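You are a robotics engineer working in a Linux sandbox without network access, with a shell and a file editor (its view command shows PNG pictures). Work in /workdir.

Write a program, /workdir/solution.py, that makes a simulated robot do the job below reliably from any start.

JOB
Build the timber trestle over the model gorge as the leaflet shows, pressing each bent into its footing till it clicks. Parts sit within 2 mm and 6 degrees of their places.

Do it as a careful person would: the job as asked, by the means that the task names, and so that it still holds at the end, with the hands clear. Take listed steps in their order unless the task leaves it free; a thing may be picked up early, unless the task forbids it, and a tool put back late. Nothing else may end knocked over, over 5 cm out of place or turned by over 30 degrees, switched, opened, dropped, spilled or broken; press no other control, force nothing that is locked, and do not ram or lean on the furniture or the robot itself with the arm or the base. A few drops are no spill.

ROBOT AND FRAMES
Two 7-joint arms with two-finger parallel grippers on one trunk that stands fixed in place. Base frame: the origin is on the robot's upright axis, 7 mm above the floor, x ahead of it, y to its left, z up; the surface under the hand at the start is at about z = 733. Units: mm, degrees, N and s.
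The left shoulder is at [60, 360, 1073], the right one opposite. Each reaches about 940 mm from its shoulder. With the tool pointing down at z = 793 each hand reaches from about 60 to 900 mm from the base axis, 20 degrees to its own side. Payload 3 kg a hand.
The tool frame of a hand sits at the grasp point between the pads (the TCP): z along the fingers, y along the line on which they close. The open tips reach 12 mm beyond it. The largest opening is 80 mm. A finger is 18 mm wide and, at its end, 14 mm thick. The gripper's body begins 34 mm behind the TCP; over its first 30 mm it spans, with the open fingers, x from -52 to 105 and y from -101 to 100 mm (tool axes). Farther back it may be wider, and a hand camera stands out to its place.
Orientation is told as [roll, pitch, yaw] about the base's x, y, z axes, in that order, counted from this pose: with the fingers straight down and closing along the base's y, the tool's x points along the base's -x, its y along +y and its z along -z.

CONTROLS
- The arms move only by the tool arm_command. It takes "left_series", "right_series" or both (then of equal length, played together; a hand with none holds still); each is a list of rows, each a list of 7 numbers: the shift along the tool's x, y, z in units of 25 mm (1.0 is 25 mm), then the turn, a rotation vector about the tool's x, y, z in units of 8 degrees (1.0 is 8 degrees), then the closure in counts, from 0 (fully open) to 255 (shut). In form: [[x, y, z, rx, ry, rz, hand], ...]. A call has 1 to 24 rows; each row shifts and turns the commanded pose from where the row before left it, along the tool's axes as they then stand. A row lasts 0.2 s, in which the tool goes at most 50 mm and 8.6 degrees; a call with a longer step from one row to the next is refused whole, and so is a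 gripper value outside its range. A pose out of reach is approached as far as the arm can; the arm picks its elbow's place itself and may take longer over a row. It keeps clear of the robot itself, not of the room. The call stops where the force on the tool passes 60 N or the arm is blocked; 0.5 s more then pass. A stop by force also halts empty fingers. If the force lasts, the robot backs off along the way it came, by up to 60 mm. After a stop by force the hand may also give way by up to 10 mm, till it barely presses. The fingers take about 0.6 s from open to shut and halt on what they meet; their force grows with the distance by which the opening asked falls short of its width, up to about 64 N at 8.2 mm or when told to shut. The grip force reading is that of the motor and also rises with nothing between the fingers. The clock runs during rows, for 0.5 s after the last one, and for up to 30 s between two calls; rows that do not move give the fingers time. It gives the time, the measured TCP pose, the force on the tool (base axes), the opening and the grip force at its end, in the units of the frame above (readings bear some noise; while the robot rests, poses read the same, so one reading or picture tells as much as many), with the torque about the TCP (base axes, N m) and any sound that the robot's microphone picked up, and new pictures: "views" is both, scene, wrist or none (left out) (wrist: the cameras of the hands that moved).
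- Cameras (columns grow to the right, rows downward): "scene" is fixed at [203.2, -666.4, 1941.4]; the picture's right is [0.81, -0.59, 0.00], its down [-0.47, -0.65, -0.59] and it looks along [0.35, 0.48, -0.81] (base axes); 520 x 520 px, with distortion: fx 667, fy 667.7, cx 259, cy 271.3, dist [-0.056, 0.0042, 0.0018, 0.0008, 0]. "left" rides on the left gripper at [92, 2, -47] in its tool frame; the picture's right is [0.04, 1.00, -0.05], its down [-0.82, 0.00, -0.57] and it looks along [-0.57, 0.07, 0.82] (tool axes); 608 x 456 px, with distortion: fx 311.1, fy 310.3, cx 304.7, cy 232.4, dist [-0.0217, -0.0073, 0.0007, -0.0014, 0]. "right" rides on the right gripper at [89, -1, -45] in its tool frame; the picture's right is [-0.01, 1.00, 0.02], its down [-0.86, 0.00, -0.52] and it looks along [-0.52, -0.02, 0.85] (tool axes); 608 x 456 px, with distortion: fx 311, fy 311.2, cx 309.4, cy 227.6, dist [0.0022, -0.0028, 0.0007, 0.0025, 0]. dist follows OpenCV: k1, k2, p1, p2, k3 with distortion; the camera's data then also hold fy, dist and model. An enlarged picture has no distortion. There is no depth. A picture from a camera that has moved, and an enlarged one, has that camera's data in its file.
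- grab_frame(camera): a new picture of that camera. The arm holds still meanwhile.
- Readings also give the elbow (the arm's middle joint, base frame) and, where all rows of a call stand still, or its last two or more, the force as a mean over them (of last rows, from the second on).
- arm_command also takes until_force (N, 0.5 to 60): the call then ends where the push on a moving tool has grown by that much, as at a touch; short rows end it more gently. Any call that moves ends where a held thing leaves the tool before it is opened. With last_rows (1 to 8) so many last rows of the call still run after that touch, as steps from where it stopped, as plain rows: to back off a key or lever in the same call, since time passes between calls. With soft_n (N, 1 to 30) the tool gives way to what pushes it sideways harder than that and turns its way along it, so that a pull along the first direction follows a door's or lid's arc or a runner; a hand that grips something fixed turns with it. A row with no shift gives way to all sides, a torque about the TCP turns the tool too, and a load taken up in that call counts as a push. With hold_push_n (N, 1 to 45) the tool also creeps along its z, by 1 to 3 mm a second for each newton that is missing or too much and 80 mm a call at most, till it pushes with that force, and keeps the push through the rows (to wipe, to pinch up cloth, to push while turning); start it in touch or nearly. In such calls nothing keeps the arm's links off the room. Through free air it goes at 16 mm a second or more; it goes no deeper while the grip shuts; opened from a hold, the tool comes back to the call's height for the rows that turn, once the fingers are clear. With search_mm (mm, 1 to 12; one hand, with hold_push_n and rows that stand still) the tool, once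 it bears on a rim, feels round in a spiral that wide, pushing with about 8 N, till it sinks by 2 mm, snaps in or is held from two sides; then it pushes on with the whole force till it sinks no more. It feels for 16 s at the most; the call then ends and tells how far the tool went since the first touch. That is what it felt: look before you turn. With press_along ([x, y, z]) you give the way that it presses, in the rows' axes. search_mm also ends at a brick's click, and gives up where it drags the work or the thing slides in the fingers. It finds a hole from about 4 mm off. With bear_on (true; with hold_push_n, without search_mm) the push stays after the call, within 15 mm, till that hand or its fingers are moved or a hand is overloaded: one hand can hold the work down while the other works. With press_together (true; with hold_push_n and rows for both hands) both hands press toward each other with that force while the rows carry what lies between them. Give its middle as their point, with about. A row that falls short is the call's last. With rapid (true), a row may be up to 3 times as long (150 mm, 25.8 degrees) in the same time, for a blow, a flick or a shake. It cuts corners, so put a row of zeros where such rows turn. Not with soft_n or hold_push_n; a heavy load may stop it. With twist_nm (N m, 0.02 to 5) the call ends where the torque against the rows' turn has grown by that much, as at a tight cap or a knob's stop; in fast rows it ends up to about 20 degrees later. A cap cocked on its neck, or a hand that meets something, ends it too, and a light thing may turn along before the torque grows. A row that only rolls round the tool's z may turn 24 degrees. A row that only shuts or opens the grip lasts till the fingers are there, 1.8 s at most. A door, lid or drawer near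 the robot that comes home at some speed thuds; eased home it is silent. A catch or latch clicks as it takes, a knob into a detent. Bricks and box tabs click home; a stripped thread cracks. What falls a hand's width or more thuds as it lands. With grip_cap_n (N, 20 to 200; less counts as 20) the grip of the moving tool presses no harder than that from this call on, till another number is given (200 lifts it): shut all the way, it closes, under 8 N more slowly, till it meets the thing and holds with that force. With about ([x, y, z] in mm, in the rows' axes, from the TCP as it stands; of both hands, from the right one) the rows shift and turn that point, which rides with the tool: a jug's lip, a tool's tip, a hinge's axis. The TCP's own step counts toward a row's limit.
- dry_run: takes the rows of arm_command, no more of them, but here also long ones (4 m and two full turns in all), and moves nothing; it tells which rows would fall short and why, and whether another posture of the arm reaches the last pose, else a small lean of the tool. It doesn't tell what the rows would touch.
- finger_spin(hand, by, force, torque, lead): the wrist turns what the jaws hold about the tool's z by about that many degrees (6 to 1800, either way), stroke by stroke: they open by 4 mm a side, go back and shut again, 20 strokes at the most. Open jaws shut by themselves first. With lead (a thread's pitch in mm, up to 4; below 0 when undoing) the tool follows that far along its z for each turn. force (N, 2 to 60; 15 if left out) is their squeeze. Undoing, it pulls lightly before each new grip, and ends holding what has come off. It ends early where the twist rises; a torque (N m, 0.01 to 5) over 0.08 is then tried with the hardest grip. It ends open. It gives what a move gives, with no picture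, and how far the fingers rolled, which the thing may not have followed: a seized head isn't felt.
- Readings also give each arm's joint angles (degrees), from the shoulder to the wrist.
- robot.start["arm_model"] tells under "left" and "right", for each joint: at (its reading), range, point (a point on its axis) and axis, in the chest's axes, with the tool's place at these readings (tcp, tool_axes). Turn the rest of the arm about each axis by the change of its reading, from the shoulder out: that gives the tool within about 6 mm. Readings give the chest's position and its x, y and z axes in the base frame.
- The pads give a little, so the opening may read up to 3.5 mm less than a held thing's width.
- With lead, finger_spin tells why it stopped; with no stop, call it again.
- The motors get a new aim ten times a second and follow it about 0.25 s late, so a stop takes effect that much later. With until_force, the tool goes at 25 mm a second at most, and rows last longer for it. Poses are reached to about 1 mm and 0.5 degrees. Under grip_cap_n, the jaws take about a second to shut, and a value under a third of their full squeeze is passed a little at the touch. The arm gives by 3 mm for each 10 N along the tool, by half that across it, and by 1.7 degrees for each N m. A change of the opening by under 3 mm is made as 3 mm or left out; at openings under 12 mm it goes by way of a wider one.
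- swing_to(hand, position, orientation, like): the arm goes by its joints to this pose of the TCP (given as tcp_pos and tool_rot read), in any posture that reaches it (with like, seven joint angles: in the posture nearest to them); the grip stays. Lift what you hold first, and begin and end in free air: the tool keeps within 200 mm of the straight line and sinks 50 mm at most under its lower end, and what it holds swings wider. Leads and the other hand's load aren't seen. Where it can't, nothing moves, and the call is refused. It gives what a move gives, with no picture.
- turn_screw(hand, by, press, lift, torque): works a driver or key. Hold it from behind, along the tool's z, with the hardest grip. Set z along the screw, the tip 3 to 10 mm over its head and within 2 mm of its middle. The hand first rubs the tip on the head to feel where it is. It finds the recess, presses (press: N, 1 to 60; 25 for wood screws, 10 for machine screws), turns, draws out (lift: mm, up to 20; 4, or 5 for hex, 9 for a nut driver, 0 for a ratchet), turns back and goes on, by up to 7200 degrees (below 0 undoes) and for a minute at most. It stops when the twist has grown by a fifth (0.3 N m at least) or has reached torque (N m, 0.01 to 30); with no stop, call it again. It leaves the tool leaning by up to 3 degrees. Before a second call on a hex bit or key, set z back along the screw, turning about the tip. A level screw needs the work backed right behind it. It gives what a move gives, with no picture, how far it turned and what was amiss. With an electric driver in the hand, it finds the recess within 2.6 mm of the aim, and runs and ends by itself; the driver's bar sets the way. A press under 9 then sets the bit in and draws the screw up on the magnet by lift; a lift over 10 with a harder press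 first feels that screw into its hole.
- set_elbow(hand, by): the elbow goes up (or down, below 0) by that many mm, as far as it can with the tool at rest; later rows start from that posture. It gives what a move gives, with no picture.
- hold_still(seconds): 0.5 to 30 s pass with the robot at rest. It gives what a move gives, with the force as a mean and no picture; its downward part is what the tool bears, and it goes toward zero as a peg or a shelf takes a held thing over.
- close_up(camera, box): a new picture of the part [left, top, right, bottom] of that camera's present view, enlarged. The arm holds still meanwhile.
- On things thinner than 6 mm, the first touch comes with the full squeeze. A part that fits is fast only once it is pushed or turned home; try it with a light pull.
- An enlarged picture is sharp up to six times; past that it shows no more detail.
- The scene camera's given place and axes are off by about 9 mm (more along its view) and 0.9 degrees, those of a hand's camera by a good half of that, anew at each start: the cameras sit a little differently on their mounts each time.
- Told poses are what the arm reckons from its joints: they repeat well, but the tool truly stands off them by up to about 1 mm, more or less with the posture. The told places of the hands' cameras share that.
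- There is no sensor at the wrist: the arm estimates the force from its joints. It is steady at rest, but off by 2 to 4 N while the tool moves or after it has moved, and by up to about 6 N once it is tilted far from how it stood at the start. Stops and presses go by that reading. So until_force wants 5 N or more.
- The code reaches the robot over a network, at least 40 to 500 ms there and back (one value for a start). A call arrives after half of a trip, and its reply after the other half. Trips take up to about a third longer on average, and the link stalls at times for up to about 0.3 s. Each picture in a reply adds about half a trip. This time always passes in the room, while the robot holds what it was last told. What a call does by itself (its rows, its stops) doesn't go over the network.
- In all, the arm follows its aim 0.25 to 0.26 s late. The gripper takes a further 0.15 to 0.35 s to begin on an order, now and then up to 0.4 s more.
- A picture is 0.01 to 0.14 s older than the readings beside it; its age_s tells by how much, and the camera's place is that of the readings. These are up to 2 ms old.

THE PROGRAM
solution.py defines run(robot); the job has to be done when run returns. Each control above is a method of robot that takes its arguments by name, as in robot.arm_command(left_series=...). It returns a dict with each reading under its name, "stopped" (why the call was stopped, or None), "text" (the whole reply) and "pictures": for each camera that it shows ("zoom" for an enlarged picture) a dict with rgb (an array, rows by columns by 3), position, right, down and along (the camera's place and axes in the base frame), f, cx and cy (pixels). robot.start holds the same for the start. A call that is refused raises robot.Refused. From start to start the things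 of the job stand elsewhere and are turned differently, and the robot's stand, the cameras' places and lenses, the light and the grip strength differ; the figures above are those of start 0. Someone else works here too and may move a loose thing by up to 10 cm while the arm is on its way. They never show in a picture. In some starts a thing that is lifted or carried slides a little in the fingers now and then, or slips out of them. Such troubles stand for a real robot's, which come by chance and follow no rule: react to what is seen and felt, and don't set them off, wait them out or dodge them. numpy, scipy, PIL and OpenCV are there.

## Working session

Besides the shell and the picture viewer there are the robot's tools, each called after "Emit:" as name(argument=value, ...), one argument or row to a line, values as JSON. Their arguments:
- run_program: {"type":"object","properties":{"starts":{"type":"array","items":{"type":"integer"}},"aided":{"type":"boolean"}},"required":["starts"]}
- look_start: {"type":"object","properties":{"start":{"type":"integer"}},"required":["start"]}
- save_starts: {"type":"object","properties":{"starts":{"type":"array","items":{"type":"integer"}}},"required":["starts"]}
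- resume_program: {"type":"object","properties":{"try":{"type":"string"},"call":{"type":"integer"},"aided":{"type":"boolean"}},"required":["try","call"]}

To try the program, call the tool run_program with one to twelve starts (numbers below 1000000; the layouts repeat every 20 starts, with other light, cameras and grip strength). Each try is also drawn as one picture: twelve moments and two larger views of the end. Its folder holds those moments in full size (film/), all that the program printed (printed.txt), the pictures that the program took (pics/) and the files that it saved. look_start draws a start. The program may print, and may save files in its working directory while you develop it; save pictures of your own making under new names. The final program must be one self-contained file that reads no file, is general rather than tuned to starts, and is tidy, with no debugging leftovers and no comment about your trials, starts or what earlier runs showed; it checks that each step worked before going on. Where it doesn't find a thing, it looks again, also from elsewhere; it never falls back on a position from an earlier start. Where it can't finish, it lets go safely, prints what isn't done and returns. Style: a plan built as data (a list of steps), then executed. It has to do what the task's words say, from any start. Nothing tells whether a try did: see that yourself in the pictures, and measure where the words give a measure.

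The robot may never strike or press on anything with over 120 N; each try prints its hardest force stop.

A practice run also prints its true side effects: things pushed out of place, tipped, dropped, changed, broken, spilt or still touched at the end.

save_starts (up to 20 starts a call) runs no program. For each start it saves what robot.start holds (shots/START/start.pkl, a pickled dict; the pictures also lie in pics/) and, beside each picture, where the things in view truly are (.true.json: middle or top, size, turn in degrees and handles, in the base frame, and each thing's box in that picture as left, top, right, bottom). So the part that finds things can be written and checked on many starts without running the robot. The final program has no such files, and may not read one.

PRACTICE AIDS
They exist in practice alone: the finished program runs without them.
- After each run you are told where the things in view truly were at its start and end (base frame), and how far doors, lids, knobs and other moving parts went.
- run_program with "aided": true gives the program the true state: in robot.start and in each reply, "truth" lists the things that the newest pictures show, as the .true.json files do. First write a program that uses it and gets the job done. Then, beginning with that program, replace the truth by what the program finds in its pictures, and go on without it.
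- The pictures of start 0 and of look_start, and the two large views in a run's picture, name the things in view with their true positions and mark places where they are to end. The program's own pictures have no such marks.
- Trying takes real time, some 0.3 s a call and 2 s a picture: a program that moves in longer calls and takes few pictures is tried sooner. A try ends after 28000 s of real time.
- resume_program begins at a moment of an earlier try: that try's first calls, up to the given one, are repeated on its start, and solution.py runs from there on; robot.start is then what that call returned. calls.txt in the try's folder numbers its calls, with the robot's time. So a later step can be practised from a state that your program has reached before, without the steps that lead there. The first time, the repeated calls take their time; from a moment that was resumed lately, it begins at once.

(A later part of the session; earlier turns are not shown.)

```bash
cd /workdir && cat src/40_arm.py
```

```text
# ---------------------------------------------------------------- the arms

DOWN = pose(turn=np.diag([-1.0, 1.0, -1.0]))
PAD_MIDDLE = 3.0
WRIST_LENGTH, WRIST_OFFSET = 207.0, 88.0
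FINGER_TIP = 11.8
FULL_OPENING = 80.0
HARDEST_PRESS = 50.0
PARK, PARK_POSTURE = (330, 470, 1070), [-27, -35, 0, 150, 0, 65, -27]


class Setback(Exception):
    """Something did not work; the step may be tried again."""


class Failure(Exception):
    """The job cannot be finished."""


def tool_pose(at, yaw=0.0, pitch=0.0, roll=0.0):
    return pose(at) @ turned(z=yaw) @ turned(y=pitch) @ turned(x=roll) @ DOWN


def tilt(tool):
    return lean(tool @ DOWN)


def finger_solids(opening):
    half = opening / 2
    finger = [block(18, 14.2, -5.5, FINGER_TIP, (0, half + 7.1)),
              np.array([ring(21, 9, -22, (0, half + 21)), ring(18, 7, -5.5, (0, half + 11))]),
              block(21, 14.5, -34, -22, (0, half + 18.3))]
    return [solid * (1, side, 1) for solid in finger for side in (-1, 1)]


def body_solids(mount):
    """The gripper's body, the box on its back, the camera, and the wrist."""
    return [block(42, 204, -125, -34), block(62, 70, -110, -75), block(24, 40, -82, -43, (-41, 0)),
            apply(mount, block(30, 30, -35, 0)), drum(90, 90, -160, -110, 8), drum(60, 60, -290, -160, 8)]


class Arm:
    """One arm. at: its measured tool pose; aim: the commanded one; wound: how far its upper arm is twisted."""

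    def __init__(self, robot, name, clicks):
        self.robot, self.name, self.clicks = robot, name, clicks
        self.side = 1 if name == "left" else -1
        start = robot.start
        self.shoulder = np.add(start["chest position"], start["arm_model"][name]["point"][0])
        self.park = tool_pose(np.multiply(PARK, (1, self.side, 1)))
        self.note(start)
        self.aim, self.closure = self.at, 0
        self.frame = View(start["pictures"][name])
        self.told_mount = inverse(self.at) @ self.frame.told
        self.correction, self.grey = np.eye(4), None

    @property
    def mount(self):
        return self.told_mount @ self.correction

    @property
    def empty(self):
        """Whether the fingers, told to shut, have met."""
        return self.opening < 1.5

    def note(self, reply):
        roll, pitch, yaw = reply[f"{self.name}_tool_rot"]
        self.at = tool_pose(reply[f"{self.name}_tcp_pos"], yaw, pitch, roll)
        self.opening = reply[f"{self.name}_width"]
        self.force = np.array(reply[f"{self.name}_force"])
        self.wound = abs(reply[f"{self.name}_joint angles"][2])

    def call(self, control, **arguments):
        """Use one of the robot's controls, and listen for clicks."""
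        try:
            reply = getattr(self.robot, control)(**arguments)
        except self.robot.Refused as refusal:
            raise Setback(refusal) from refusal
        self.clicks += [line for line in reply["text"].splitlines()
                        if line.startswith("heard") and ("snap" in line or "click" in line)]
        return reply

    # What it can reach

    def effort(self, tools, most=712):
        """The price of tool poses by the posture that they need; infinite out of reach."""
        x, y, z = np.moveaxis(np.einsum("...i,...ij->...j", self.shoulder - tools[..., :3, 3], tools[..., :3, :3]), -1, 0)
        stretch = np.hypot(np.hypot(x, y) - WRIST_OFFSET, z + WRIST_LENGTH)
        last_joint = (self.side * np.degrees(np.arctan2(y, x)) + 225) % 360 - 225
        slant = np.degrees(np.arccos(np.clip(-tools[..., 2, 2], -1, 1)))
        price = (0.2 * slant + 0.3 * np.maximum(slant - 45, 0) + 0.025 * np.abs(last_joint)
                 + 0.15 * np.maximum(stretch - 670, 0) + np.maximum(stretch - 704, 0))
        return np.where((stretch > 260) & (stretch < most) & (np.abs(last_joint + 45) < 152) & (slant < 72), price, np.inf)

    def reaches(self, tool):
        return self.effort(tool, 697) < np.inf

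    def retreats(self, point):
        """Ever longer shifts that bring the point towards the arm."""
        return np.outer(np.arange(0, 400, 25), unit((self.shoulder - point) * (1, 1, 0)) + (0, 0, 0.15))

    def attitude(self, T):
        """The tool's tilt vector and its yaw, the latter on the branch that the last joint can turn to."""
        axis = np.cross((0, 0, -1), T[:3, 2])
        tipped = unit(axis) * tilt(T)
        x, y, _ = T[:3, 3] - self.shoulder
        bearing = np.degrees(np.arctan2(y, x))
        yaw = heading(turned(*-tipped) @ T @ DOWN)
        return np.array([*tipped[:2], bearing + self.side * ((self.side * (yaw - bearing) + 225) % 360 - 225)])

    def line(self, A, B, step=45.0):
        """Poses after A up to B, each a row's length from the one before."""
        a, b = (np.r_[T[:3, 3], self.attitude(T)] for T in (A, B))
        count = int(max(np.linalg.norm((b - a)[:3]) / step, (np.linalg.norm((b - a)[3:5]) + abs(b[5] - a[5])) / 8)) + 1
        return [pose(v[:3]) @ turned(*v[3:5]) @ turned(z=v[5]) @ DOWN for v in np.linspace(a, b, count + 1)[1:]]

    def path(self, *targets, step=45.0):
        return [T for A, B in itertools.pairwise([self.aim, *targets]) for T in self.line(A, B, step)]

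    def series(self, poses):
        steps = [inverse(A) @ B for A, B in itertools.pairwise([self.aim, *poses])]
        return {f"{self.name}_series": [[*(T[:3, 3] / 25).tolist(), *(spin_of(T) / 8).tolist(), self.closure] for T in steps]}

    def can_follow(self, *targets):
        """Asks the robot whether the arm gets through these poses."""
        lines = [self.line(A, B) for A, B in itertools.pairwise([self.aim, *targets])]
        stride = sum(map(len, lines)) // (24 - len(lines)) + 1
        poses = [T for line in lines for T in line[::-stride][::-1]]
        with suppress(Setback):
            return "fall short" not in self.call("dry_run", **self.series(poses))["text"]
        return False

    # Moving

    def follow(self, poses, **options):
        """Go through the poses, a row each. False if it was to go until a touch, and that ended it."""
        for first in range(0, len(poses), 24):
            some = poses[first:first + 24]
            reply = self.call("arm_command", **self.series(some), **options)
            self.note(reply)
            rested = len(some) > 3 and some[-4] is some[-1]
            behind = rested and np.any(np.greater(gap(self.at, some[-1]), (2.5, 1.2)))
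            cut_short = reply["stopped"] or "out of reach" in reply["text"]
            self.aim = self.at if cut_short or behind else some[-1]
            if reply["stopped"] and "until_force" in options:
                return False
            if cut_short:
                raise Setback(reply["stopped"] or f"the {self.name} arm fell short")
        return True

    def go(self, *targets, step=45.0, rest=0, **options):
        """Go through the targets; with rows of rest, ease into the last one."""
        poses = [self.aim, *self.path(*targets, step=step)]
        if rest:
            poses[-1:] = [*(between(*poses[-2:], share) for share in (0.55, 0.85)), *poses[-1:] * (rest + 1)]
        return self.follow(poses[1:], **options)

    def unwind(self):
        """Go to the parking place by the joints, into the posture with the elbow on top."""
        place = self.park[:3, 3].tolist()
        self.note(self.call("swing_to", hand=self.name, position=place, orientation=[0, 0, 0], like=PARK_POSTURE))
        self.aim = self.at

    def settle(self, target):
        """Come down to the target, and allow for the lag that the joints' friction leaves."""
        above = shift(z=4) @ target
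        for _ in range(3):
            self.follow([*self.line(self.aim, above, 8), above, *self.line(above, target, 1.1), target])
            distance, angle = gap(self.at, target)
            say('     settle', self.at[:3, 3] - target[:3, 3], round(angle, 2))
            self.aim = between(target, self.at, 1.0 if distance > 1 else 0.5)
            if distance < 0.8 and angle < 0.6:
                return

    def lower(self, target, force, beyond=12.0):
        """Go straight down through the target until the force has grown by that much. True if it did."""
        height = self.aim[2, 3] - target[2, 3]
        heights = np.linspace(height, -beyond, int(np.clip(height + beyond, 2, 24)))
        if self.follow([shift(z=z) @ target for z in heights], until_force=force):
            return False
        self.aim = shift(z=self.at[2, 3] - target[2, 3]) @ target
        return True

    def press(self, target):
        """Touch the target and press ever harder until something clicks. The arm's sideways give is steered out."""
        free = self.force
        if not self.lower(target, 6, 16):
            return
        touch = self.aim
        way = 0.32 * unit((self.shoulder - target[:3, 3]) * (1, 1, 0)) - (0, 0, 1)
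        for _ in range(14):
            force = self.force - free
            say('     press', self.at[:3, 3] - target[:3, 3], force)
            if self.clicks or force[2] > HARDEST_PRESS:
                break
            deeper = pose(3.5 * way + force * (0.25, 0.25, 0)) @ self.aim
            self.follow([between(self.aim, deeper, 0.5), deeper])
        self.go(touch, step=6)

    def move_fingers(self, opening):
        self.set_opening(opening)
        self.follow([self.aim] * 3)

    def set_opening(self, opening):
        """Takes effect with the next move."""
        self.closure = round(255 * (1 - min(opening, FULL_OPENING) / FULL_OPENING))

    # Looking

    def facing(self, target, distance, yaw, pitch, roll):
        """The tool pose of that attitude in which the camera faces the target from that distance."""
        turn = tool_pose((0, 0, 0), yaw, pitch, roll)
        return pose(target - apply(turn @ self.mount @ turned(x=6), (0, 0, distance))) @ turn

    def view_poses(self, eye, target):
        """The tool poses in reach that put the camera at the eye, facing the target; the handiest first."""
        along = unit(target - eye)
        right = unit(np.cross((1, 0, 0), along))
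        facing = pose(eye, np.c_[right, np.cross(along, right), along])
        poses = [facing @ turned(z=roll) @ turned(x=-6) @ inverse(self.mount) for roll in range(0, 360, 10)]
        yaw = self.attitude(self.aim)[2]
        return sorted((T for T in poses if self.reaches(T) and tilt(T) < 45),
                      key=lambda T: tilt(T) + 0.2 * abs(self.attitude(T)[2] - yaw))

    def shoot(self, points=None, margin=8.0):
        """A picture, enlarged as far as the points with a margin in mm still fit in."""
        size = self.frame.size.astype(float)
        middle, extent = size / 2, size
        if points is not None:
            local = apply(inverse(self.at @ self.mount), points)
            pixels = np.clip(self.frame.flat(local), 0, size)
            needed = np.ptp(pixels, axis=0) + 2 * margin * self.frame.f / max(local[:, 2].mean(), 50)
            extent = size * np.clip((needed / size).max(), 1 / 6, 1)
            middle = np.clip((pixels.min(0) + pixels.max(0)) / 2, extent / 2, size - extent / 2)
        box = np.r_[middle - extent / 2, middle + extent / 2].round().astype(int).tolist()
        view = View(self.call("close_up", camera=self.name, box=box)["pictures"]["zoom"], self.correction, self.grey)
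        self.at = view.told @ inverse(self.told_mount)
        view.covers.append((Shape(finger_solids(self.opening), drawn=0), self.at, 1.0))
        return view
```

```bash
cd /workdir && cat src/50_site.py
```

```text
# ---------------------------------------------------------------- what is known of the work

# How far round its last known place a part is looked for: at first, and once it has been moved or dropped.
NEAR, FAR = 45.0, 125.0
# A shelf hangs over the back of the table. From a little before the gorge on, the hands stay under this height.
HEADROOM = 635.0


@dataclass(eq=False)
class Part:
    """tint: how well its colour matched; askew: it need not lie flat; sure: its pose is known from close by."""
    kind: Kind
    at: np.ndarray
    fit: Fit = None
    tint: float = 1.0
    askew: bool = False
    sure: bool = False
    built: bool = False
    doubt: float = NEAR

    @property
    def middle(self):
        return apply(self.at, self.kind.shape.middle)

    @property
    def corners(self):
        return apply(self.at, self.kind.hull.corners)

    def misfit(self, goal, within=np.inf):
        """How far its underside, as far as that is within a distance of its middle, lies beside and above the goal."""
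        corners = self.kind.hull.corners
        off = apply(self.at - goal, corners[corners[:, 2] < 0.1].clip(-within, within))
        return np.linalg.norm(off[:, :2].mean(0)), off[:, 2].max()

    def overlaps(self, other):
        """Whether the two go deeper into each other than errors and the pegs of a built part allow."""
        return any(a.kind.hull.distance(apply(inverse(a.at) @ b.at, b.kind.skin)).min() < (-5 if other.built else -1.5)
                   or a.kind.hull.distance(apply(inverse(a.at), [b.middle]))[0] < 0
                   for a, b in ((self, other), (other, self)))


class Relief:
    """The height of whatever stands on each square millimetre in front of the robot."""
    CORNER, SIZE = np.array([150, -750]), np.array([1100, 1500])

    def __init__(self, heights):
        self.heights = np.full(self.SIZE, heights, np.float32)
        self._widened = {}

    def cells(self, points):
        return (points[:, :2] - self.CORNER).round().astype(int).clip(0, self.SIZE - 1)

    def add(self, shapes, at):
        self._widened = {}
        for solid in (apply(at, solid) for shape in shapes for solid in shape.solids):
            cells = self.cells(solid.reshape(-1, 3))
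            window = tuple(slice(a, b + 1) for a, b in zip(cells.min(0), cells.max(0)))
            planes = faces(solid)
            rise = np.where(np.abs(planes[:, 2]) < 1e-6, 1e-6, planes[:, 2])
            cuts = -((np.moveaxis(np.mgrid[window], 0, -1) + self.CORNER) @ planes[:, :2].T + planes[:, 3]) / rise
            top, bottom = cuts[..., rise > 0].min(2), cuts[..., rise < 0].max(2)
            self.heights[window] = np.maximum(self.heights[window], np.where(top > bottom, top, 0))

    def clearance(self, points, margin):
        """How far the lowest of the points is above everything within the margin around it."""
        if margin not in self._widened:
            self._widened[margin] = cv2.dilate(self.heights, disc(margin))
        return (points[:, 2] - self._widened[margin][tuple(self.cells(points).T)]).min()


class Site:
    """The gorge on its board, the leaflet, the parts, and the heights of whatever else stands about."""

    def __init__(self, at, scale):
        self.at, self.scale = at, scale
        self.kinds = make_kinds(scale)
        self.gorge, self.bulk = gorge_shape(scale), gorge_bulk(scale)
        self.board = Shape([scale * fixture_solids()[0]], drawn=0)
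        self.holders = [Shape([scale * solid for solid in holder], drawn=0) for holder in holder_solids()]
        self.table = at[2, 3] - BOARD_THICKNESS * scale
        self.leaflet = None
        self.parts, self.mistaken = [], []
        self.clutter = Relief(self.table - 50)
        self.ground = self.lay_ground()

    def lay_ground(self):
        ground = Relief(self.table)
        ground.add([self.gorge, Shape([self.scale * solid for solid in fixture_solids()], drawn=0)], self.at)
        ground.add([self.leaflet] if self.leaflet else [], np.eye(4))
        return ground

    def move(self, at):
        """The board has slid, and all that is on it."""
        for part in self.parts:
            if self.off_board([part.middle[:2]])[0] < 0:
                part.at, part.sure = at @ inverse(self.at) @ part.at, False
        self.at = at
        self.ground = self.lay_ground()

    def point(self, x, y, z=0.0):
        return apply(self.at, self.scale * np.array([x, y, z], float))

    def place(self, step):
        return pose(self.point(*step.place), self.at[:3, :3])

    def off_board(self, spots):
        """How far (x, y) spots lie outside the board; negative on it."""
        local = apply(inverse(self.at), np.c_[spots, np.zeros(len(spots))])
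        return np.maximum(self.board.low - local, local - self.board.high)[:, :2].max(1)

    def clear_of_shelf(self, points):
        return not np.any((points[:, 0] > self.at[0, 3] - 40) & (points[:, 2] > self.table + HEADROOM))

    def add_leaflet(self, at, scale):
        self.leaflet = Shape([apply(at, scale * slab([(-3, -5), (185, -5), (185, 249), (143.5, 249)], -200, 200))], drawn=0)
        self.ground = self.lay_ground()

    def covers(self, but=None):
        return [(self.bulk, self.at, -0.5), (self.leaflet, np.eye(4), 0.0),
                *[(holder, self.at, -0.6) for holder in self.holders],
                *[(part.kind.hull, part.at, -0.2) for part in self.parts if part is not but]]

    def relief(self, but=None, more=()):
        relief = Relief(self.ground.heights)
        for part in [*self.parts, *more]:
            if part is not but:
                relief.add([part.kind.hull], part.at)
        return relief

    def loose(self, kind):
        return [part for part in self.parts if part.kind is kind and not part.built]

    def built_in(self, step):
        return next((part for part in self.parts if part.built and gap(part.at, self.place(step))[0] < 1), None)

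    def lacks(self, kind):
        return sum(part.kind is kind for part in self.parts) < kind.count

    def unbuilt(self, kind):
        return kind.count - sum(part.kind is kind and part.built for part in self.parts)

    def over_gorge(self, part):
        return np.all(np.abs(apply(inverse(self.at), part.middle)[:2]) < self.gorge.high[:2] + 5)

    def search(self, kind, views, askew=False, but=None):
        """A search for parts of a kind by what has their colour and is unlike the bare board. Askew ones may be darker."""
        board, masks = apply(self.at, grid((*self.board.middle[:2], 0), (115, 290, 0), 8)), []
        colour = COLOURS[kind.colour] + askew * np.array([(-0.4, 0, 0), (0.4, 0, 0.04)])
        for view in views:
            masks.append(view.likeness(*colour))
            if len(bare := board[view.sees(board, self.covers())]) > 60:
                masks[-1] *= 1 - view.likeness(view.tone(bare) - view.grey, (0.36, 0.04, 0.06))
        return Search(kind.sketch, kind.core, views, masks, self.covers(but))

    def fitted(self, kind, search, guesses, askew=False):
        """Parts fitted to the pictures from the guesses, but for those that lie inside something else."""
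        turn, parts = np.degrees(2 / kind.shape.radius), []
        leeway = (2.5, 2.5, 2.5, *np.degrees(2 / kind.shape.radii)) if askew else (2, 2, 0.7, 0.2 * turn, 0.2 * turn, turn)
        for guess in guesses:
            at, fit = fit_part(kind, search.views, guess, leeway, (4, 2.5, 1.5, 1, 0.7), self.covers(), 5 if askew else 1,
                               guess @ pose(kind.shape.middle) if askew else None, lengthwise=50)
            if kind.socket and abs(lean(at) - 90) < 35 and socket_is_opposite(kind, search.views, at, self.covers()):
                at = at @ shift(z=kind.shape.high[2]) @ turned(x=180)
            inside = min(shape.distance(apply(inverse(there) @ at, kind.skin)).min()
                         for shape, there in ((self.bulk, self.at), (self.board, self.at), (self.leaflet, np.eye(4))))
            part = Part(kind, at, fit, search.rate(at[None])[0], askew)
            if min(inside, part.corners[:, 2].min() - self.table) > -4 and min(fit.score, part.tint) > 0.4 and not any(map(part.overlaps, self.parts)):
                parts.append(part)
        return parts

    def resting(self, kind, search, middle, half, rests):
        """Poses in which a part of a kind may be lying flat on the board or the table."""
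        spots = grid(middle[:2], half, 4)
        outside = self.off_board(spots)
        raised = kind.raised * np.all(np.abs(spots - self.point(*np.mean(TRACK_STAND, 0))[:2]) < (22, 70), 1)
        places = np.r_[np.c_[spots, np.full(len(spots), self.table)][outside > 0],
                       np.c_[spots, self.at[2, 3] + raised][outside < 4]]
        turn = np.degrees(2 / kind.shape.radius)
        guesses = []
        for rest in rests:
            some = search.promising(places + apply(rest, kind.core.mean(0)) * (0, 0, 1))
            sweep = 360 / len(kind.twins) if rest is kind.rests[0] else 360
            turns = [turned(z=yaw) @ rest for yaw in np.arange(0, sweep, 2 * turn)]
            guesses += search.find(turns, places[some], 2.5, (2, 2, 0, 0, 0, turn), 2 if kind.raised else 6)
        return guesses

    def leaning(self, kind, search, middle, half):
        """Poses in which a part of a kind may be lying any way round. A long one is also tried slid and rolled."""
        points = grid((*middle[:2], self.table + 60), (*half, 58), 5)
        points = points[search.promising(points)]
        points = points[self.board.distance(apply(inverse(self.at), points)) > 2]
        turns = [pose(turn=R) @ pose(-kind.core.mean(0)) for R in Rotation.random(2500, random_state=0).as_matrix()]
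        guesses = search.find(turns, np.random.default_rng(0).permutation(points)[:400], 3, (2, 2, 3, 6, 6, 6), 8)
        if guesses and (length := kind.shape.radius) > 3 * kind.shape.radii[1]:
            turns = [guess @ shift(y=y) @ turned(y=roll) for guess in guesses
                     for y in np.arange(-0.8 * length, 0.8 * length, 8) for roll in range(-90, 90, 15)]
            turns = [turn for turn in turns if apply(turn, kind.hull.corners)[:, 2].min() > self.table - 12]
            guesses = search.find(turns or guesses, grid((0, 0, 0), (4, 4, 4), 4), 2.5, (2, 2, 2, *[150 / length] * 3), 6)
            guesses += [guess @ shift(z=kind.sketch.high[2]) @ turned(y=180) for guess in guesses]
        return guesses

    def candidates(self, kind, views, middle, half, thorough):
        search = self.search(kind, views)
        usual = len(kind.rests) if kind.shape.radius < 26 else 1
        flat = self.resting(kind, search, middle, half, kind.rests[:usual])
        found = self.fitted(kind, search, flat)

        def unclear():
            return thorough and not any(part.fit.score > 0.7 for part in found)

        if unclear():
            fallen = self.resting(kind, search, middle, half, kind.rests[usual:])
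            found += self.fitted(kind, search, fallen)
            if unclear():
                search = self.search(kind, views, askew=True)
                found += self.fitted(kind, search, flat + fallen + self.leaning(kind, search, middle, half), askew=True)
        return found

    def find_parts(self, views, middle, half, wanted=None):
        """Find the loose parts within a region anew. Those of the wanted kind may lie any way round."""
        former = [part for part in self.parts if not part.built and np.all(np.abs(part.corners - middle)[:, :2] < half)]
        self.parts = [part for part in self.parts if part not in former]
        known = len(self.parts)
        for colour in ("sleepers", "light timber", "dark timber", "red", "stone"):
            hints = [again for part in former if part.kind.colour == colour
                     for again in self.fitted(part.kind, self.search(part.kind, views, part.askew), [part.at], part.askew)]
            if wanted and wanted.colour != colour:
                self.admit([part for part in hints if part.fit.score > 0.55])
            while self.admit(hints + [part for kind in self.kinds.values() if kind.colour == colour and self.lacks(kind)
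                                      for part in self.candidates(kind, views, middle, half, kind is wanted)]):
                pass
        return self.parts[known:]

    def admit(self, candidates):
        """Take on the best candidate, and further ones as long as they are clear. True if any was taken."""
        known = len(self.parts)
        for part in sorted(candidates, key=self.belief, reverse=True):
            if self.lacks(part.kind) and not any(map(part.overlaps, self.parts)):
                if len(self.parts) > known and part.fit.score < 0.62:
                    break
                self.parts.append(part)
        return len(self.parts) > known

    def belief(self, part):
        """The evidence for a part; less if it is askew, or where a closer look has already shown that none is there."""
        mistakes = sum(np.linalg.norm(part.middle - other.middle) < 15 for other in self.mistaken)
        return part.fit.evidence * part.tint ** 2 * (0.85 if part.askew else 1) / 4 ** mistakes

    def find_clutter(self, views):
        """Beside the board, a column is taken up as far as no picture shows the bare table through it."""
        spots = grid(self.at[:2, 3], (400, 650), 6)
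        spots = np.c_[spots, np.full(len(spots), self.table)]
        apart = np.sort([self.off_board(spots[:, :2]), self.leaflet.distance(spots),
                         *[part.kind.hull.distance(apply(inverse(part.at), spots)) for part in self.parts]], 0)
        spots = spots[(apart[0] > 15) & (apart[0] + apart[1] > 85)]
        levels = np.arange(6, 170, 12)
        blocked, free = np.zeros((2, len(levels), len(spots)), bool)
        for view in views:
            shown = spots[view.sees(spots, self.covers()[:2]) & (spots[:, 0] < self.at[0, 3] + 100)]
            tone = view.tone(shown) - view.grey
            plain = np.linalg.norm(view.tones(1.2) - view.tones(3.5), axis=2) < 0.035
            plain &= cv2.blur(view.likeness(tone, (0.9, 0.07, 0.1)), (3, 3)) > 0.5
            bare = cv2.morphologyEx(cv2.medianBlur(np.uint8(plain), 3), cv2.MORPH_OPEN, disc(round(view.f / 18))) > 0
            for k, level in enumerate(levels):
                points = spots + (0, 0, level)
                seen, through = view.sees(points, self.covers()[:2]), view.read(bare, points)
                free[k] |= seen & through
                blocked[k] |= seen & ~through
        heights = 12 * np.cumprod(~free, 0).sum(0) * blocked[0]
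        self.clutter.add([Shape([block(7, 7, 0, h, spot)], drawn=0) for spot, h in zip(spots, heights) if h > 36],
                         shift(z=self.table))
```

```bash
cd /workdir && cat src/60_grasp.py
```

```text
# ---------------------------------------------------------------- choosing grasps

# Where on the pads (tool x, z) a grip's point may lie, and the price of that.
PAD_SPOTS = (((0, 3), 0), ((0, 6), 1), ((0, 8.5), 3), ((-3.5, 6.5), 2.5), ((3.5, 6.5), 2.5),
             ((-5.5, 8.5), 6), ((5.5, 8.5), 6), ((-7, 10), 10), ((7, 10), 10))
# Angles by which the closing fingers may turn a part that cannot be taken squarely.
TWISTS = (-45, -30, -15, 15, 30, 45)
# Room between each open finger and the part, and its price.
GAPS = ((6.0, 0), (4.0, 1.5), (2.5, 5), (1.6, 14))
RELEASE_GAP = 2.5
# The price of coming within (sideways, vertical) mm of something.
FINGER_ROOM = (((0, 0.6), np.inf), ((1, 0.6), 25), ((2, 0.6), 6), ((4, 0.6), 2), ((0, 2), 2.5))
BODY_ROOM = (((3, 2), np.inf), ((7, 5), 15), ((14, 12), 5))
CLUTTER_ROOM = (((0, -40), 60), ((4, 0), 30), ((14, 10), 12))
DETOUR_PRICE, DEAREST = 30, 250


@lru_cache(None)
def finger_points(opening):
    return skin(finger_solids(opening), 3)


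@lru_cache(None)
def body_points(arm):
    return skin(body_solids(arm.mount), 9)


@lru_cache(None)
def hand_shape(arm, opening):
    return Shape(finger_solids(opening) + body_solids(arm.mount), drawn=0)


@dataclass
class Grasp:
    """hold: the tool's pose in the part's frame; twist: how the part turns as it is gripped; goal: where it goes."""
    price: float
    arm: Arm
    part: Part
    hold: np.ndarray
    twist: np.ndarray
    width: float
    opening: float
    rough: bool
    goal: np.ndarray = None
    usual_hold: np.ndarray = None

    @property
    def take(self):
        return self.part.at @ self.twist @ self.hold

    @property
    def put(self):
        return self.goal @ self.hold

    def holds(self):
        return self.arm.opening > 3 if self.rough else -3.6 < self.arm.opening - self.width < 2


def ways_to_hold(part, arms, relief, rough):
    """Grasps on a part as it lies, priced by its grips alone. Rough ones twist it or take it by its corners."""
    up = part.at[2, :3]
    pads = [(price, turned(y=angle) @ shift(-x, 0, -depth))
            for angle in range(-70, 71, 5) for (x, depth), price in PAD_SPOTS]
    for grip, angle in itertools.product(part.kind.grips, (0, *TWISTS)):
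        if rough != (grip.corners or angle != 0) or abs(angle) * grip.width > (0 if grip.corners else 950):
            continue
        twist = pose(grip.point) @ turned(*angle * up) @ pose(-grip.point)
        room = [relief.clearance(apply(part.at @ T, part.kind.skin), 0) for T in (twist, np.eye(4))]
        if abs(grip.axis @ up) > 0.8 or room[0] < min(room[1], 0) - 1:
            continue
        span = (grip.width + 18 * np.sin(np.radians(abs(angle)))) / np.cos(np.radians(angle))
        for y in (grip.axis, -grip.axis):
            z = unit((up @ y) * y - up)
            frame = pose(grip.point, np.c_[np.cross(y, z), y, z])
            for (price, pad), arm in itertools.product(pads, arms):
                yield Grasp(grip.cost + price + 0.5 * abs(angle), arm, part, frame @ pad, twist, grip.width, span, rough)


def nearness(relief, points, room):
    total = 0
    for (margin, lift), price in room:
        if total < np.inf and relief.clearance(points, margin) < lift:
            total += price
    return total


def crowding(site, relief, arm, tool, openings):
    """The price of a tool pose by what the hand comes near to, and the best of the openings (price, mm) there."""
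    body = apply(tool, body_points(arm))
    price, best = nearness(relief, body, BODY_ROOM), (np.inf, FULL_OPENING)
    for extra, opening in openings:
        if price + extra < best[0]:
            best = min(best, (price + extra + nearness(relief, apply(tool, finger_points(opening)), FINGER_ROOM), opening))
    return best[0] + (best[0] < np.inf and nearness(site.clutter, body, CLUTTER_ROOM)), best[1]


def plan_grasps(site, relief, arms, part, goals, rough=False, limit=DEAREST):
    """The cheapest grasps that take a part from where it lies to one of the goals (price, pose)."""
    options, grasps = list(ways_to_hold(part, arms, relief, rough)), []
    extras, places = (np.array(column) for column in zip(*goals))
    totals = np.zeros((len(options), len(goals)))
    for arm in arms:
        some = [k for k, grasp in enumerate(options) if grasp.arm is arm]
        takes, holds = (np.reshape([getattr(options[k], name) for k in some], (-1, 1, 4, 4)) for name in ("take", "hold"))
        totals[some] = np.c_[[options[k].price for k in some]] + arm.effort(takes) + extras + arm.effort(places @ holds)
    for k in np.argsort(totals.min(1)):
        grasp, arm = options[k], options[k].arm
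        if totals[k].min() >= limit:
            break
        start, grasp.opening = crowding(site, relief, arm, grasp.take, [
            (extra, grasp.opening + 2 * room) for room, extra in GAPS if grasp.opening + 2 * room < FULL_OPENING])
        if (start + totals[k].min() >= limit
                or hand_shape(arm, grasp.width).distance(apply(inverse(grasp.hold), part.kind.skin)).min() < -0.8):
            continue
        grasp.price, release = limit, [(0, min(grasp.width + 2 * RELEASE_GAP, FULL_OPENING))]
        for n in np.argsort(totals[k]):
            if start + totals[k, n] < grasp.price:
                price = start + totals[k, n] + crowding(site, relief, arm, places[n] @ grasp.hold, release)[0]
                if price < grasp.price:
                    grasp.price, grasp.goal = price, places[n]
        if grasp.price < limit:
            grasps = sorted([*grasps, grasp], key=lambda one: one.price)[:40]
            limit = grasps[-1].price if len(grasps) == 40 else limit
    return grasps


def free_spot(site, relief, arms, kind):
    """A spot in front of the board with room for a part and the fingers; in reach of both arms, or else the first."""
    radius = kind.shape.radius
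    patch = apply(pose(turn=site.at[:3, :3]), grid((0, 0, 0), (25 + (radius if radius < 100 else 25), 25 + radius, 0), 5))
    spots = grid((site.point(-255, 0)[0], 0, site.table), (70, 300, 0), 10)
    tools = np.array([pose(spot) @ DOWN for spot in spots])
    for spot in spots[np.lexsort([0.4 * np.abs(spots[:, 1]) - spots[:, 0], *[~arm.reaches(tools) for arm in arms[::-1]]])]:
        if relief.clearance(spot + patch, 4) > -1 and site.clutter.clearance(grid(spot, (130, 130, 0), 10), 4) > -40:
            return spot
    raise Failure("there is no room to set a part down")


def resting_goals(site, spot, part):
    """Poses (price, pose) on a spot, from which the part falls upright, or else onto a side."""
    kind, up = part.kind, part.at[2, :3]
    spot = pose(spot, site.at[:3, :3])
    goals = []
    for rest in kind.rests:
        upright = rest is kind.rests[0]
        x, y, z = np.ptp(apply(rest, kind.hull.corners), axis=0)
        for face in [rest] if upright else [rest @ twin for twin in kind.twins]:
            angle = np.degrees(np.arccos(np.clip(face[2, :3] @ up, -1, 1)))
            if angle > 110 or lean(rest) > min(110, lean(part.at) + 45):
                continue
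            for fall in np.arange(0, min(angle + 1, 0.9 * np.degrees(np.arctan2(min(x, y), z))), 7.5):
                tipped = kind.grounded(face @ turned(*fall * unit(np.cross(up, face[2, :3]))))
                goals += [(DETOUR_PRICE * (1 if upright else 3.5) + 0.4 * fall + 2 * abs(np.sin(np.radians(yaw))),
                           spot @ turned(z=yaw) @ tipped) for yaw in range(0, 360, 180 if kind.shape.radius > 100 else 45)]
    return goals


def plan_detours(site, relief, arms, part, limit):
    """The cheapest grasps that take a part to a free spot."""
    if limit <= DETOUR_PRICE:
        return []
    nearest = sorted(arms, key=lambda arm: np.linalg.norm(arm.shoulder - part.middle))
    goals = resting_goals(site, free_spot(site, relief, nearest, part.kind), part)
    grasps = plan_grasps(site, relief, arms, part, goals, False, limit)
    if (limit := grasps[0].price + 5 if grasps else limit) > DETOUR_PRICE + 20:
        grasps += plan_grasps(site, relief, arms, part, goals, True, limit)
    return sorted(grasps, key=lambda grasp: grasp.price)


def plan_moves(site, arms, part, goal, standing=()):
    """Grasps for a part: straight to its goal, or to a free spot where that is easier. Other parts may be standing."""
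    relief = site.relief(part, standing)
    grasps = plan_grasps(site, relief, arms, part, [(0, goal @ twin) for twin in part.kind.twins])
    grasps += plan_detours(site, relief, arms, part, grasps[0].price + 5 if grasps else DEAREST)
    return sorted(grasps, key=lambda grasp: grasp.price)
```

```bash
cd /workdir && cat dev/ts2.py | head -40; python3 dev/ts2.py '029' | tail -30; cat dev/tr.py; cat dev/rec.py; ls runs | tail -25
```

```text
import glob,re,sys,collections,numpy as np
np.set_printoptions(precision=2,suppress=True,linewidth=200)
R=collections.defaultdict(list)
for f in sorted(glob.glob(f'/workdir/runs/{sys.argv[1]}_start*/log.txt')):
    step=None
    for l in open(f):
        if 'STEP' in l: step=l.split('STEP')[1].strip();first=True
        elif '  touch' in l and first:
            first=False;R[step].append([float(x) for x in re.findall(r'\[([^\]]*)\]',l)[1].split()])
for k,v in R.items():
    v=np.array(v);lim=2.4 if 'bent' in k else 1.3
    print(k[8:],len(v),'high',(v[:,2]>lim).sum(),'mean',v.mean(0),'sd',v.std(0),v[v[:,2]>lim].tolist() if 'stringer' in k else '')
tall bent in the middle 10 high 0 mean [0.18 0.09 1.42] sd [0.31 0.34 0.42] 
medium bent on the right 10 high 0 mean [ 0.04 -0.1   1.31] sd [0.22 0.43 0.34] 
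medium bent on the left 10 high 0 mean [ 0.13 -0.16  1.35] sd [0.18 0.17 0.56] 
short bent on the right 10 high 0 mean [ 0.11 -0.08  1.42] sd [0.24 0.23 0.49] 
short bent on the left 10 high 1 mean [0.28 0.01 1.54] sd [0.27 0.24 0.6 ] 
abutment on the left 9 high 0 mean [0.08 0.12 0.38] sd [0.25 0.16 0.26] 
abutment on the right 9 high 2 mean [ 0.15 -0.03  1.1 ] sd [0.37 0.19 1.46] 
stringer on the left 9 high 1 mean [0.05 0.09 0.41] sd [0.25 0.22 0.59] [[0.09, 0.18, 1.89]]
stringer in the middle 9 high 2 mean [-0.01  0.2   0.74] sd [0.18 0.2  0.63] [[0.06, 0.55, 1.85], [0.3, 0.46, 1.95]]
stringer on the right 9 high 1 mean [ 0.11 -0.08  0.45] sd [0.29 0.2  0.64] [[-0.1, 0.02, 2.05]]
track in the middle 9 high 1 mean [ 0.3  -0.13  0.38] sd [0.26 0.13 0.61] 
platform on the left 9 high 2 mean [-0.01 -0.02  0.77] sd [0.2  0.27 0.74] 
platform on the right 9 high 0 mean [ 0.12 -0.05  0.16] sd [0.2  0.27 0.35] 
e stringer in the middle 1 high 0 mean [ 0.38 -0.1   0.25] sd [0. 0. 0.] []
"tr.py START name n... : truth of things whose name contains `name` at those pictures, with the tool pose"
exec(open('/workdir/dev/tools.py').read())
r=Run(int(sys.argv[1]) if sys.argv[1].isdigit() else sys.argv[1])
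for n in map(int,sys.argv[3:]):
    e=r.log[n-1]
    print(n,e['arm'],e['at'][:3,3],round(heading(e['at']@DOWN)),round(e['opening'],1),*[f"| {t.get('centre')} y{t.get('yaw')} z{t.get('foot_top_z')} {({k:v for k,v in t.items() if k not in ('name','centre','yaw','foot_top_z','box','size','camera','top','box_px','seen','picture')})}" for t in uniq(e['truth'] or []) if sys.argv[2] in t['name']])

# ---- development recorder (not part of the final program)
import pickle as _pk, time as _time
np.set_printoptions(precision=2,suppress=True,linewidth=200)
_LIMIT=5400;_OUT=[];_LOG=[];_TXT=[];_B=[];_T0=_time.time()
def say(*a): _TXT.append(f'[{len(_LOG):3} {_time.time()-_T0:4.0f}] '+' '.join(map(str,a)))
_print=print
def print(*a): say('!!',*a);_print(*a)
_shoot=Arm.shoot
def _rec_shoot(self,*a,**k):
    b=self.at;v=_shoot(self,*a,**k);s=_B[0].site
    _LOG.append(dict(arm=self.name,told=v.told,f=v.f,centre=v.centre,at=self.at,opening=self.opening,correction=self.correction,grey=v.grey,fits=[],truth=_TR[-1],
        site=s and (s.at,s.scale,s.leaflet and s.leaflet.solids,[(p.kind.name,p.at,p.built) for p in s.parts])))
    v.number=len(_LOG)
    return v
Arm.shoot=_rec_shoot
_fit_edges=fit_edges
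def fit_edges(sights,poses_of,*a,**k):
    f=_fit_edges(sights,poses_of,*a,**k)
    for (v,shape,_),T in zip(sights,poses_of(f.values)):
        if hasattr(v,'number'): _LOG[v.number-1]['fits'].append((shape.radius,T,f.score))
    return f
_init=Surveyor.__init__
def _rec_init(self,robot): _B.append(self);_init(self,robot)
Surveyor.__init__=_rec_init
_follow=Arm.follow;_note=Arm.note
def _rec_note(self,reply):
    _note(self,reply);self.text=reply['text'];self.stopped=reply.get('stopped');self.joints=[reply[n+'_joint angles'] for n in ('left','right')],[reply[n+'_elbow'] for n in ('left','right')];self.heard=' '.join(l for l in self.text.splitlines() if l.startswith('heard'))
Arm.note=_rec_note
def _rec_follow(self,poses,**o):
    if _time.time()-_T0>_LIMIT and not _OUT: _OUT.append(1);raise Failure('DEV TIME LIMIT')
    try: return _follow(self,poses,**o)
    finally:
        self.most=max(getattr(self,'most',0),self.wound)
        if self.stopped and 'as was asked' not in self.stopped or not self.stopped and (gap(self.at,poses[-1])[0]>6 and len(poses)>2) or self.heard and 'snap' not in self.heard or 'short' in self.text or 'leant' in self.text or 'something' in self.text:
            say('   ** MOVE',self.name,self.stopped,self.heard,self.at[:3,3],poses[-1][:3,3],self.attitude(poses[-1]),self.force,self.opening,self.joints[0][self.side<0],[l for l in self.text.splitlines() if 'short' in l or 'leant' in l or 'something' in l])
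_unwind=Arm.unwind
def _rec_unwind(self):
    j,a=self.joints[0][self.side<0],self.at[:3,3].round();_unwind(self);say('     unwind',self.name,a,np.round(j),np.round(self.joints[0][self.side<0]),self.stopped,[l for l in self.text.splitlines() if 'leant' in l or 'something' in l])
Arm.unwind=_rec_unwind
Arm.follow=_rec_follow
_find=Site.find_parts
def _rec_find(self,*a,**k):
    r=_find(self,*a,**k);say('   found',*[f'{p.kind.name[:5]}{p.middle.round().astype(int).tolist()}L{lean(p.at):.0f}:{p.fit.score:.2f}' for p in r]);return r
Site.find_parts=_rec_find
_run=run
_TR=[None]
class _Proxy:
    def __init__(s,r): s.r=r
    def __getattr__(s,n): return getattr(s.r,n)
    def close_up(s,**k):
        x=s.r.close_up(**k);_TR.append(x.get('truth'));return x
def run(robot):
    robot=_Proxy(robot)
    try: _run(robot)
    except Exception:
        import traceback;print(traceback.format_exc())
    finally:
        s=_B[0].site
        _pk.dump(dict(views=_LOG,truth=robot.start.get('truth'),extra=None,clutter=s and s.clutter.heights[::3,::3].astype(np.float16)),open('log.pkl','wb'))
        say('cpu',_time.process_time(),'MB',__import__('resource').getrusage(0).ru_maxrss//1024,'most wound',[a.most for a in _B[0].arms]);open('log.txt','w').write('\n'.join(_TXT)+'\n')
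029_start84
029_start89
029_start91
029_start92
029_start93
029_start95
029_start96
029_start97
029_start98
029_start99
030_start95
031_start95
032_start95
033_start95
034_start95
035_start95
036_start95
037_start95
038_start95
039_start95
040_start95
041_start95
042_start99
043_start99
044_start99
```

```bash
cd /workdir && cat src/20_kit.py
```

```text
# ---------------------------------------------------------------- the kit
# Sizes are those of the kit's drawing; one scale, measured on the gorge, applies to all of them.
# The gorge's frame lies under its middle on the board: x across it away from the robot, y along it.
# Every part's frame lies under its middle, and is parallel to the gorge's once the part is built in.

FOOTINGS = ((0, 56.5, 16.5), (50, 48.5, 30.5), (-50, 48.5, 30.5), (100, 40.5, 50.5), (-100, 40.5, 50.5))
TERRAIN = ((0, 8), (18, 8), (62, 22), (88, 36), (112, 42), (127, 65.9), (150, 65.9))
HOLDERS = (((-83, 196), 56.5), ((-83, 241), 40.5), ((-83, 286), 40.5), ((30, 241), 48.5), ((30, 286), 48.5))
GRASS = np.array([(x, side * y, z) for x in (-32, 32) for side in (-1, 1)
                  for y, z in ((30, 12), (75, 29), (118, 50), (140, 66))])
RIMS = np.array([(x, y + side * 5.7, top) for y, _, top in FOOTINGS for side in (-1, 1) for x in (-15, 0, 15)])
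TRACK_STAND = ((-84, -90), (-84, 90))
BOARD_THICKNESS = 14.0
USUAL_SCALE = 0.955


def walls(x, y, wall_x, wall_y, low, high, at=(0, 0)):
    """Four walls round an opening of x by y."""
    return [solid for side in (-1, 1) for solid in (
        block(x + 2 * wall_x, wall_y, low, high, (at[0], at[1] + side * (y + wall_y) / 2)),
        block(wall_x, y, low, high, (at[0] + side * (x + wall_x) / 2, at[1])))]


def peg(x, y, low, high, at=(0, 0)):
    return [block(x, y, low, high - 1.5, at), block(x, y, high - 1.5, high, at, taper=1)]


def slab(outline, near, far):
    """A solid from four (x, z) corners, drawn out along y."""
    return np.array([[(x, y, z) for x, z in outline] for y in (near, far)], float)


def terrain_solids():
    return [slab([(side * a, 0), (side * b, 0), (side * b, zb), (side * a, za)], -42, 42)[..., [1, 0, 2]]
            for side in (-1, 1) for (a, za), (b, zb) in itertools.pairwise(TERRAIN)]


def footing_solids():
    return ([solid for y, length, top in FOOTINGS for solid in walls(length, 7.5, 3.85, 3.85, 1, top, (0, y))]
            + [solid for y in (-139, 139) for solid in peg(22, 8, 66.2, 70.5, (0, y))])


@lru_cache(None)
def gorge_shape(scale):
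    """The gorge, with the edges of its footings and end pegs."""
    floors = [block(length, 7.5, 1, top - 4.5, (0, y)) for y, length, top in FOOTINGS]
    drawn = footing_solids()
    return Shape([scale * solid for solid in drawn + terrain_solids() + floors], len(drawn), 0.7)


def gorge_bulk(scale):
    """The gorge with its slots filled in."""
    filled = [block(length + 7.7, 15.2, 1, top, (0, y)) for y, length, top in FOOTINGS]
    return Shape([scale * solid for solid in terrain_solids() + filled], drawn=0)


def holder_solids():
    return [walls(length, 7.5, 3.85, 3.85, -2, 5.8, at) for at, length in HOLDERS]


def fixture_solids():
    """The board, the track's stand, the gorge's corner brackets and the bents' holders."""
    return [block(260, 640, -BOARD_THICKNESS, 0, (-22, 0)), *[block(24, 12, 0, 8, at) for at in TRACK_STAND],
            *[block(29, 29, 0, 8, (x, y)) for x in (-35, 35) for y in (-144, 144)], *itertools.chain(*holder_solids())]


# The leaflet's frame lies at the middle of its lower edge. On the sheet, x runs up and y to the left.
SHEET = turned(y=-60)
PLAN_VIEW = SHEET @ shift(43.6, -95.6)
PLAN_SCALE = 175 / 300
SHEET_FOOT = 4.3


def leaflet_shape(scale):
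    """The sheet and, on it, the drawing of the trestle from above."""
    return Shape([scale * apply(SHEET, block(286.4, 400, -0.3, 0, (143.2, 0))),
                  scale * apply(PLAN_VIEW, PLAN_SCALE * block(84, 300, 0, 0.2))], step=3)


def bent_solids(sill, height, cap):
    foot, under = sill / 2 - 3, height - 5
    solids = [block(sill, 7, 0, 6), block(cap, 8, under, height)]
    solids += [np.array([ring(3.8, 3.8, 6, (k * foot, 0)), ring(3.8, 3.8, under, (k * 12, 0))])
               for k in (-1, -1 / 3, 1 / 3, 1)]
    pegs = [(5.2, -29), (5.2, 29)] if cap > sill else [(18, 0)]
    solids += [solid for length, x in pegs for solid in peg(length, 5.2, height, height + 3.5, (x, 0))]
    storeys = np.linspace((foot, 7), (12, under - 1), 3 if height > 50 else 2)
    braces = [[(-a, za - 1.3), (b, zb - 1.3), (b, zb + 1.3), (-a, za + 1.3)]
              for (a, za), (b, zb) in [*itertools.pairwise(storeys), *zip(storeys[1:-1], storeys[1:-1])]]
    return solids + [slab(brace, 1.9, 2.8) * (side, side, 1) for brace in braces for side in (-1, 1)]


@dataclass
class Grip:
    """Two opposite faces or corners of a part: the point between them, the axis across them and their distance."""
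    point: np.ndarray
    axis: np.ndarray
    width: float
    cost: float
    corners: bool = False


class Kind:
    """One sort of part.

    rests: turns that lay it on its other faces; core: points that show its colour; raised: the height of the stand
    that it comes on; pitch: that of its ties, if it has any; socket: only that tells its underside from its top.
    """

    def __init__(self, name, count, scale, solids, hull, grips, rests, core, colour,
                 symmetry=2, raised=0.0, pitch=0.0, socket=False, sketch=None, drawn=None):
        self.name, self.count, self.colour = name, count, colour
        self.raised, self.pitch, self.socket = scale * raised, scale * pitch, socket
        self.shape = Shape([scale * s for s in solids], drawn, 0.7)
        self.sketch = Shape([scale * s for s in sketch or solids])
        self.hull = Shape([scale * s for s in hull], drawn=0)
        self.skin = skin(self.hull.solids, 5)
        self.core = scale * np.array(core, float)
        self.grips = [Grip(scale * np.array(p, float), unit(a), scale * w, *more) for p, a, w, *more in grips]
        self.twins = [turned(z=360 * k / symmetry) for k in range(symmetry)]
        self.rolls = [turned(z=angle) for angle in ((0, -15, 15, -30, 30, 45) if symmetry == 4 else (0,))]
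        self.rests = [self.grounded(turned(*turn)) for turn in [(0, 0, 0), *rests]]

    def grounded(self, turn):
        """The pose with that turn in which the part's middle is over the origin and its lowest point at z = 0."""
        x, y, _ = apply(turn, self.shape.middle)
        return shift(-x, -y, -apply(turn, self.shape.corners)[:, 2].min()) @ turn


def make_kinds(scale):
    X, Y, Z = np.eye(3)
    kinds = []
    for name, count, sill, height, cap in (
            ("tall bent", 1, 56, 72, 34), ("medium bent", 2, 48, 58, 76), ("short bent", 2, 40, 38, 34)):
        solids = bent_solids(sill, height, cap)
        kinds.append(Kind(
            name, count, scale, solids,
            hull=[np.array([ring(sill + 2, 7, 0), ring(29, 7, height)]), block(cap, 8, height - 5, height + 3.5)],
            grips=[*[((x, 0, height - 2.5), Y, 8, abs(x) / 2) for x in (0, -7, 7)],
                   ((0, 0, height - 2.5), X, cap, 15), ((0, 0, 3), X, sill, 20)],
            rests=[(90, 0, 0)], sketch=solids[:6], drawn=6, colour="dark timber",
            core=[*[k * s[0].mean(0) + (1 - k) * s[1].mean(0) for s in solids[2:6] for k in (0.25, 0.75)],
                  *[(k * (length - 6), 0, z) for length, z in ((sill, 3), (cap, height - 2)) for k in (-0.5, -0.3, 0.3, 0.5)]]))
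    kinds.append(Kind(
        "abutment", 2, scale, [*walls(22.6, 8.6, 9.95, 5.95, 0, 5), block(42.5, 20.5, 5, 17.9)],
        hull=[block(42.5, 20.5, 0, 18)],
        grips=[*[((x, 0, z), Y, 20, abs(x) / 3 + (z - 10) / 2) for x in (0, -14, 14) for z in (10, 15)],
               *[((0, 0, z), X, 42, z / 2 - 4) for z in (10, 15)], *[((x, 0, 9), Z, 18, 2 + abs(x) / 3) for x in (0, -14, 14)],
               *[((0, 0, 13), (42, k * y, 0), 47, 25, True) for k in (-1, 1) for y in (12, 20, 28)],
               *[((0, y, 9), (42, 0, k * z), 46, 25, True) for k in (-1, 1) for y in (-5, 5) for z in (11, 18, 26, 33)]],
        rests=[(90, 0, 0), (180, 0, 0), (0, 90, 0)], socket=True, sketch=[block(42.5, 20.5, 0, 18)], colour="stone",
        core=[(x, y, z) for x in (-16, 16) for y in (-5, 5) for z in (5, 13)]))
    kinds.append(Kind(
        "stringer", 3, scale, [*walls(8.8, 88, 8.6, 5.4, 0, 9), block(8.8, 20, 0, 9), block(7, 7, 9, 11.9, taper=0.9)],
        hull=[block(26, 99, 0, 9), block(7, 7, 9, 12)],
        grips=[*[((0, y, 7), X, 26, abs(y) / 3) for y in (0, -25, 25)], ((0, 25, 4.5), Z, 9, 10)],
        rests=[(0, 90, 0), (90, 0, 0), (176.5, 0, 0)], colour="light timber",
        core=[(x, y, 6) for x in (-8.5, 8.5) for y in (-42, -21, 0, 21, 42)]))
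    kinds.append(Kind(
        "track", 1, scale,
        [block(33, 299, 0, 4), *[block(1.1, 299, 6.2, 8.2, (x, 0)) for x in (-8.8, 8.8)],
         *[block(31, 3.6, 4, 6.2, (0, y)) for y in (-146.25, 146.25)], block(31, 283.1, 4, 6.2)],
        hull=[block(33, 299, 0, 8.3)],
        grips=[((0, y, 4), X, 33, abs(y) / 3) for y in (0, -22, 22, -70, 70, -115, 115, -140, 140)],
        rests=[(0, 180, 0)], raised=8, pitch=6.5, drawn=5, sketch=[block(32, 299, 0, 6)], colour="sleepers",
        core=[(x, side * y, 5) for side in (-1, 1) for x in (-4, 4) for y in (40, 110, 140, 146)]))
    kinds.append(Kind(
        "platform", 2, scale, [block(18, 18, 0, 5), drum(5.4, 6.3, 5, 8.3), drum(6.3, 6.3, 8.3, 15), drum(6.3, 5.5, 15, 19)],
        hull=[block(18, 18, 0, 5), drum(6.3, 6.3, 5, 19, 8)],
        grips=[*[((0, 0, 13), axis, 12.4, cost) for axis, cost in ((X, 0), (Y, 0), (X + Y, 2), (X - Y, 2))],
               *[(k * other + 2.5 * Z, axis, 18, 8) for axis, other in ((X, Y), (Y, X)) for k in (-5, 0, 5)]],
        rests=[(104, 0, 0), (180, 0, 0)], colour="red", core=[(0, 0, 12), (0, 0, 15), (0, 0, 17)], symmetry=4))
    return {kind.name: kind for kind in kinds}
```

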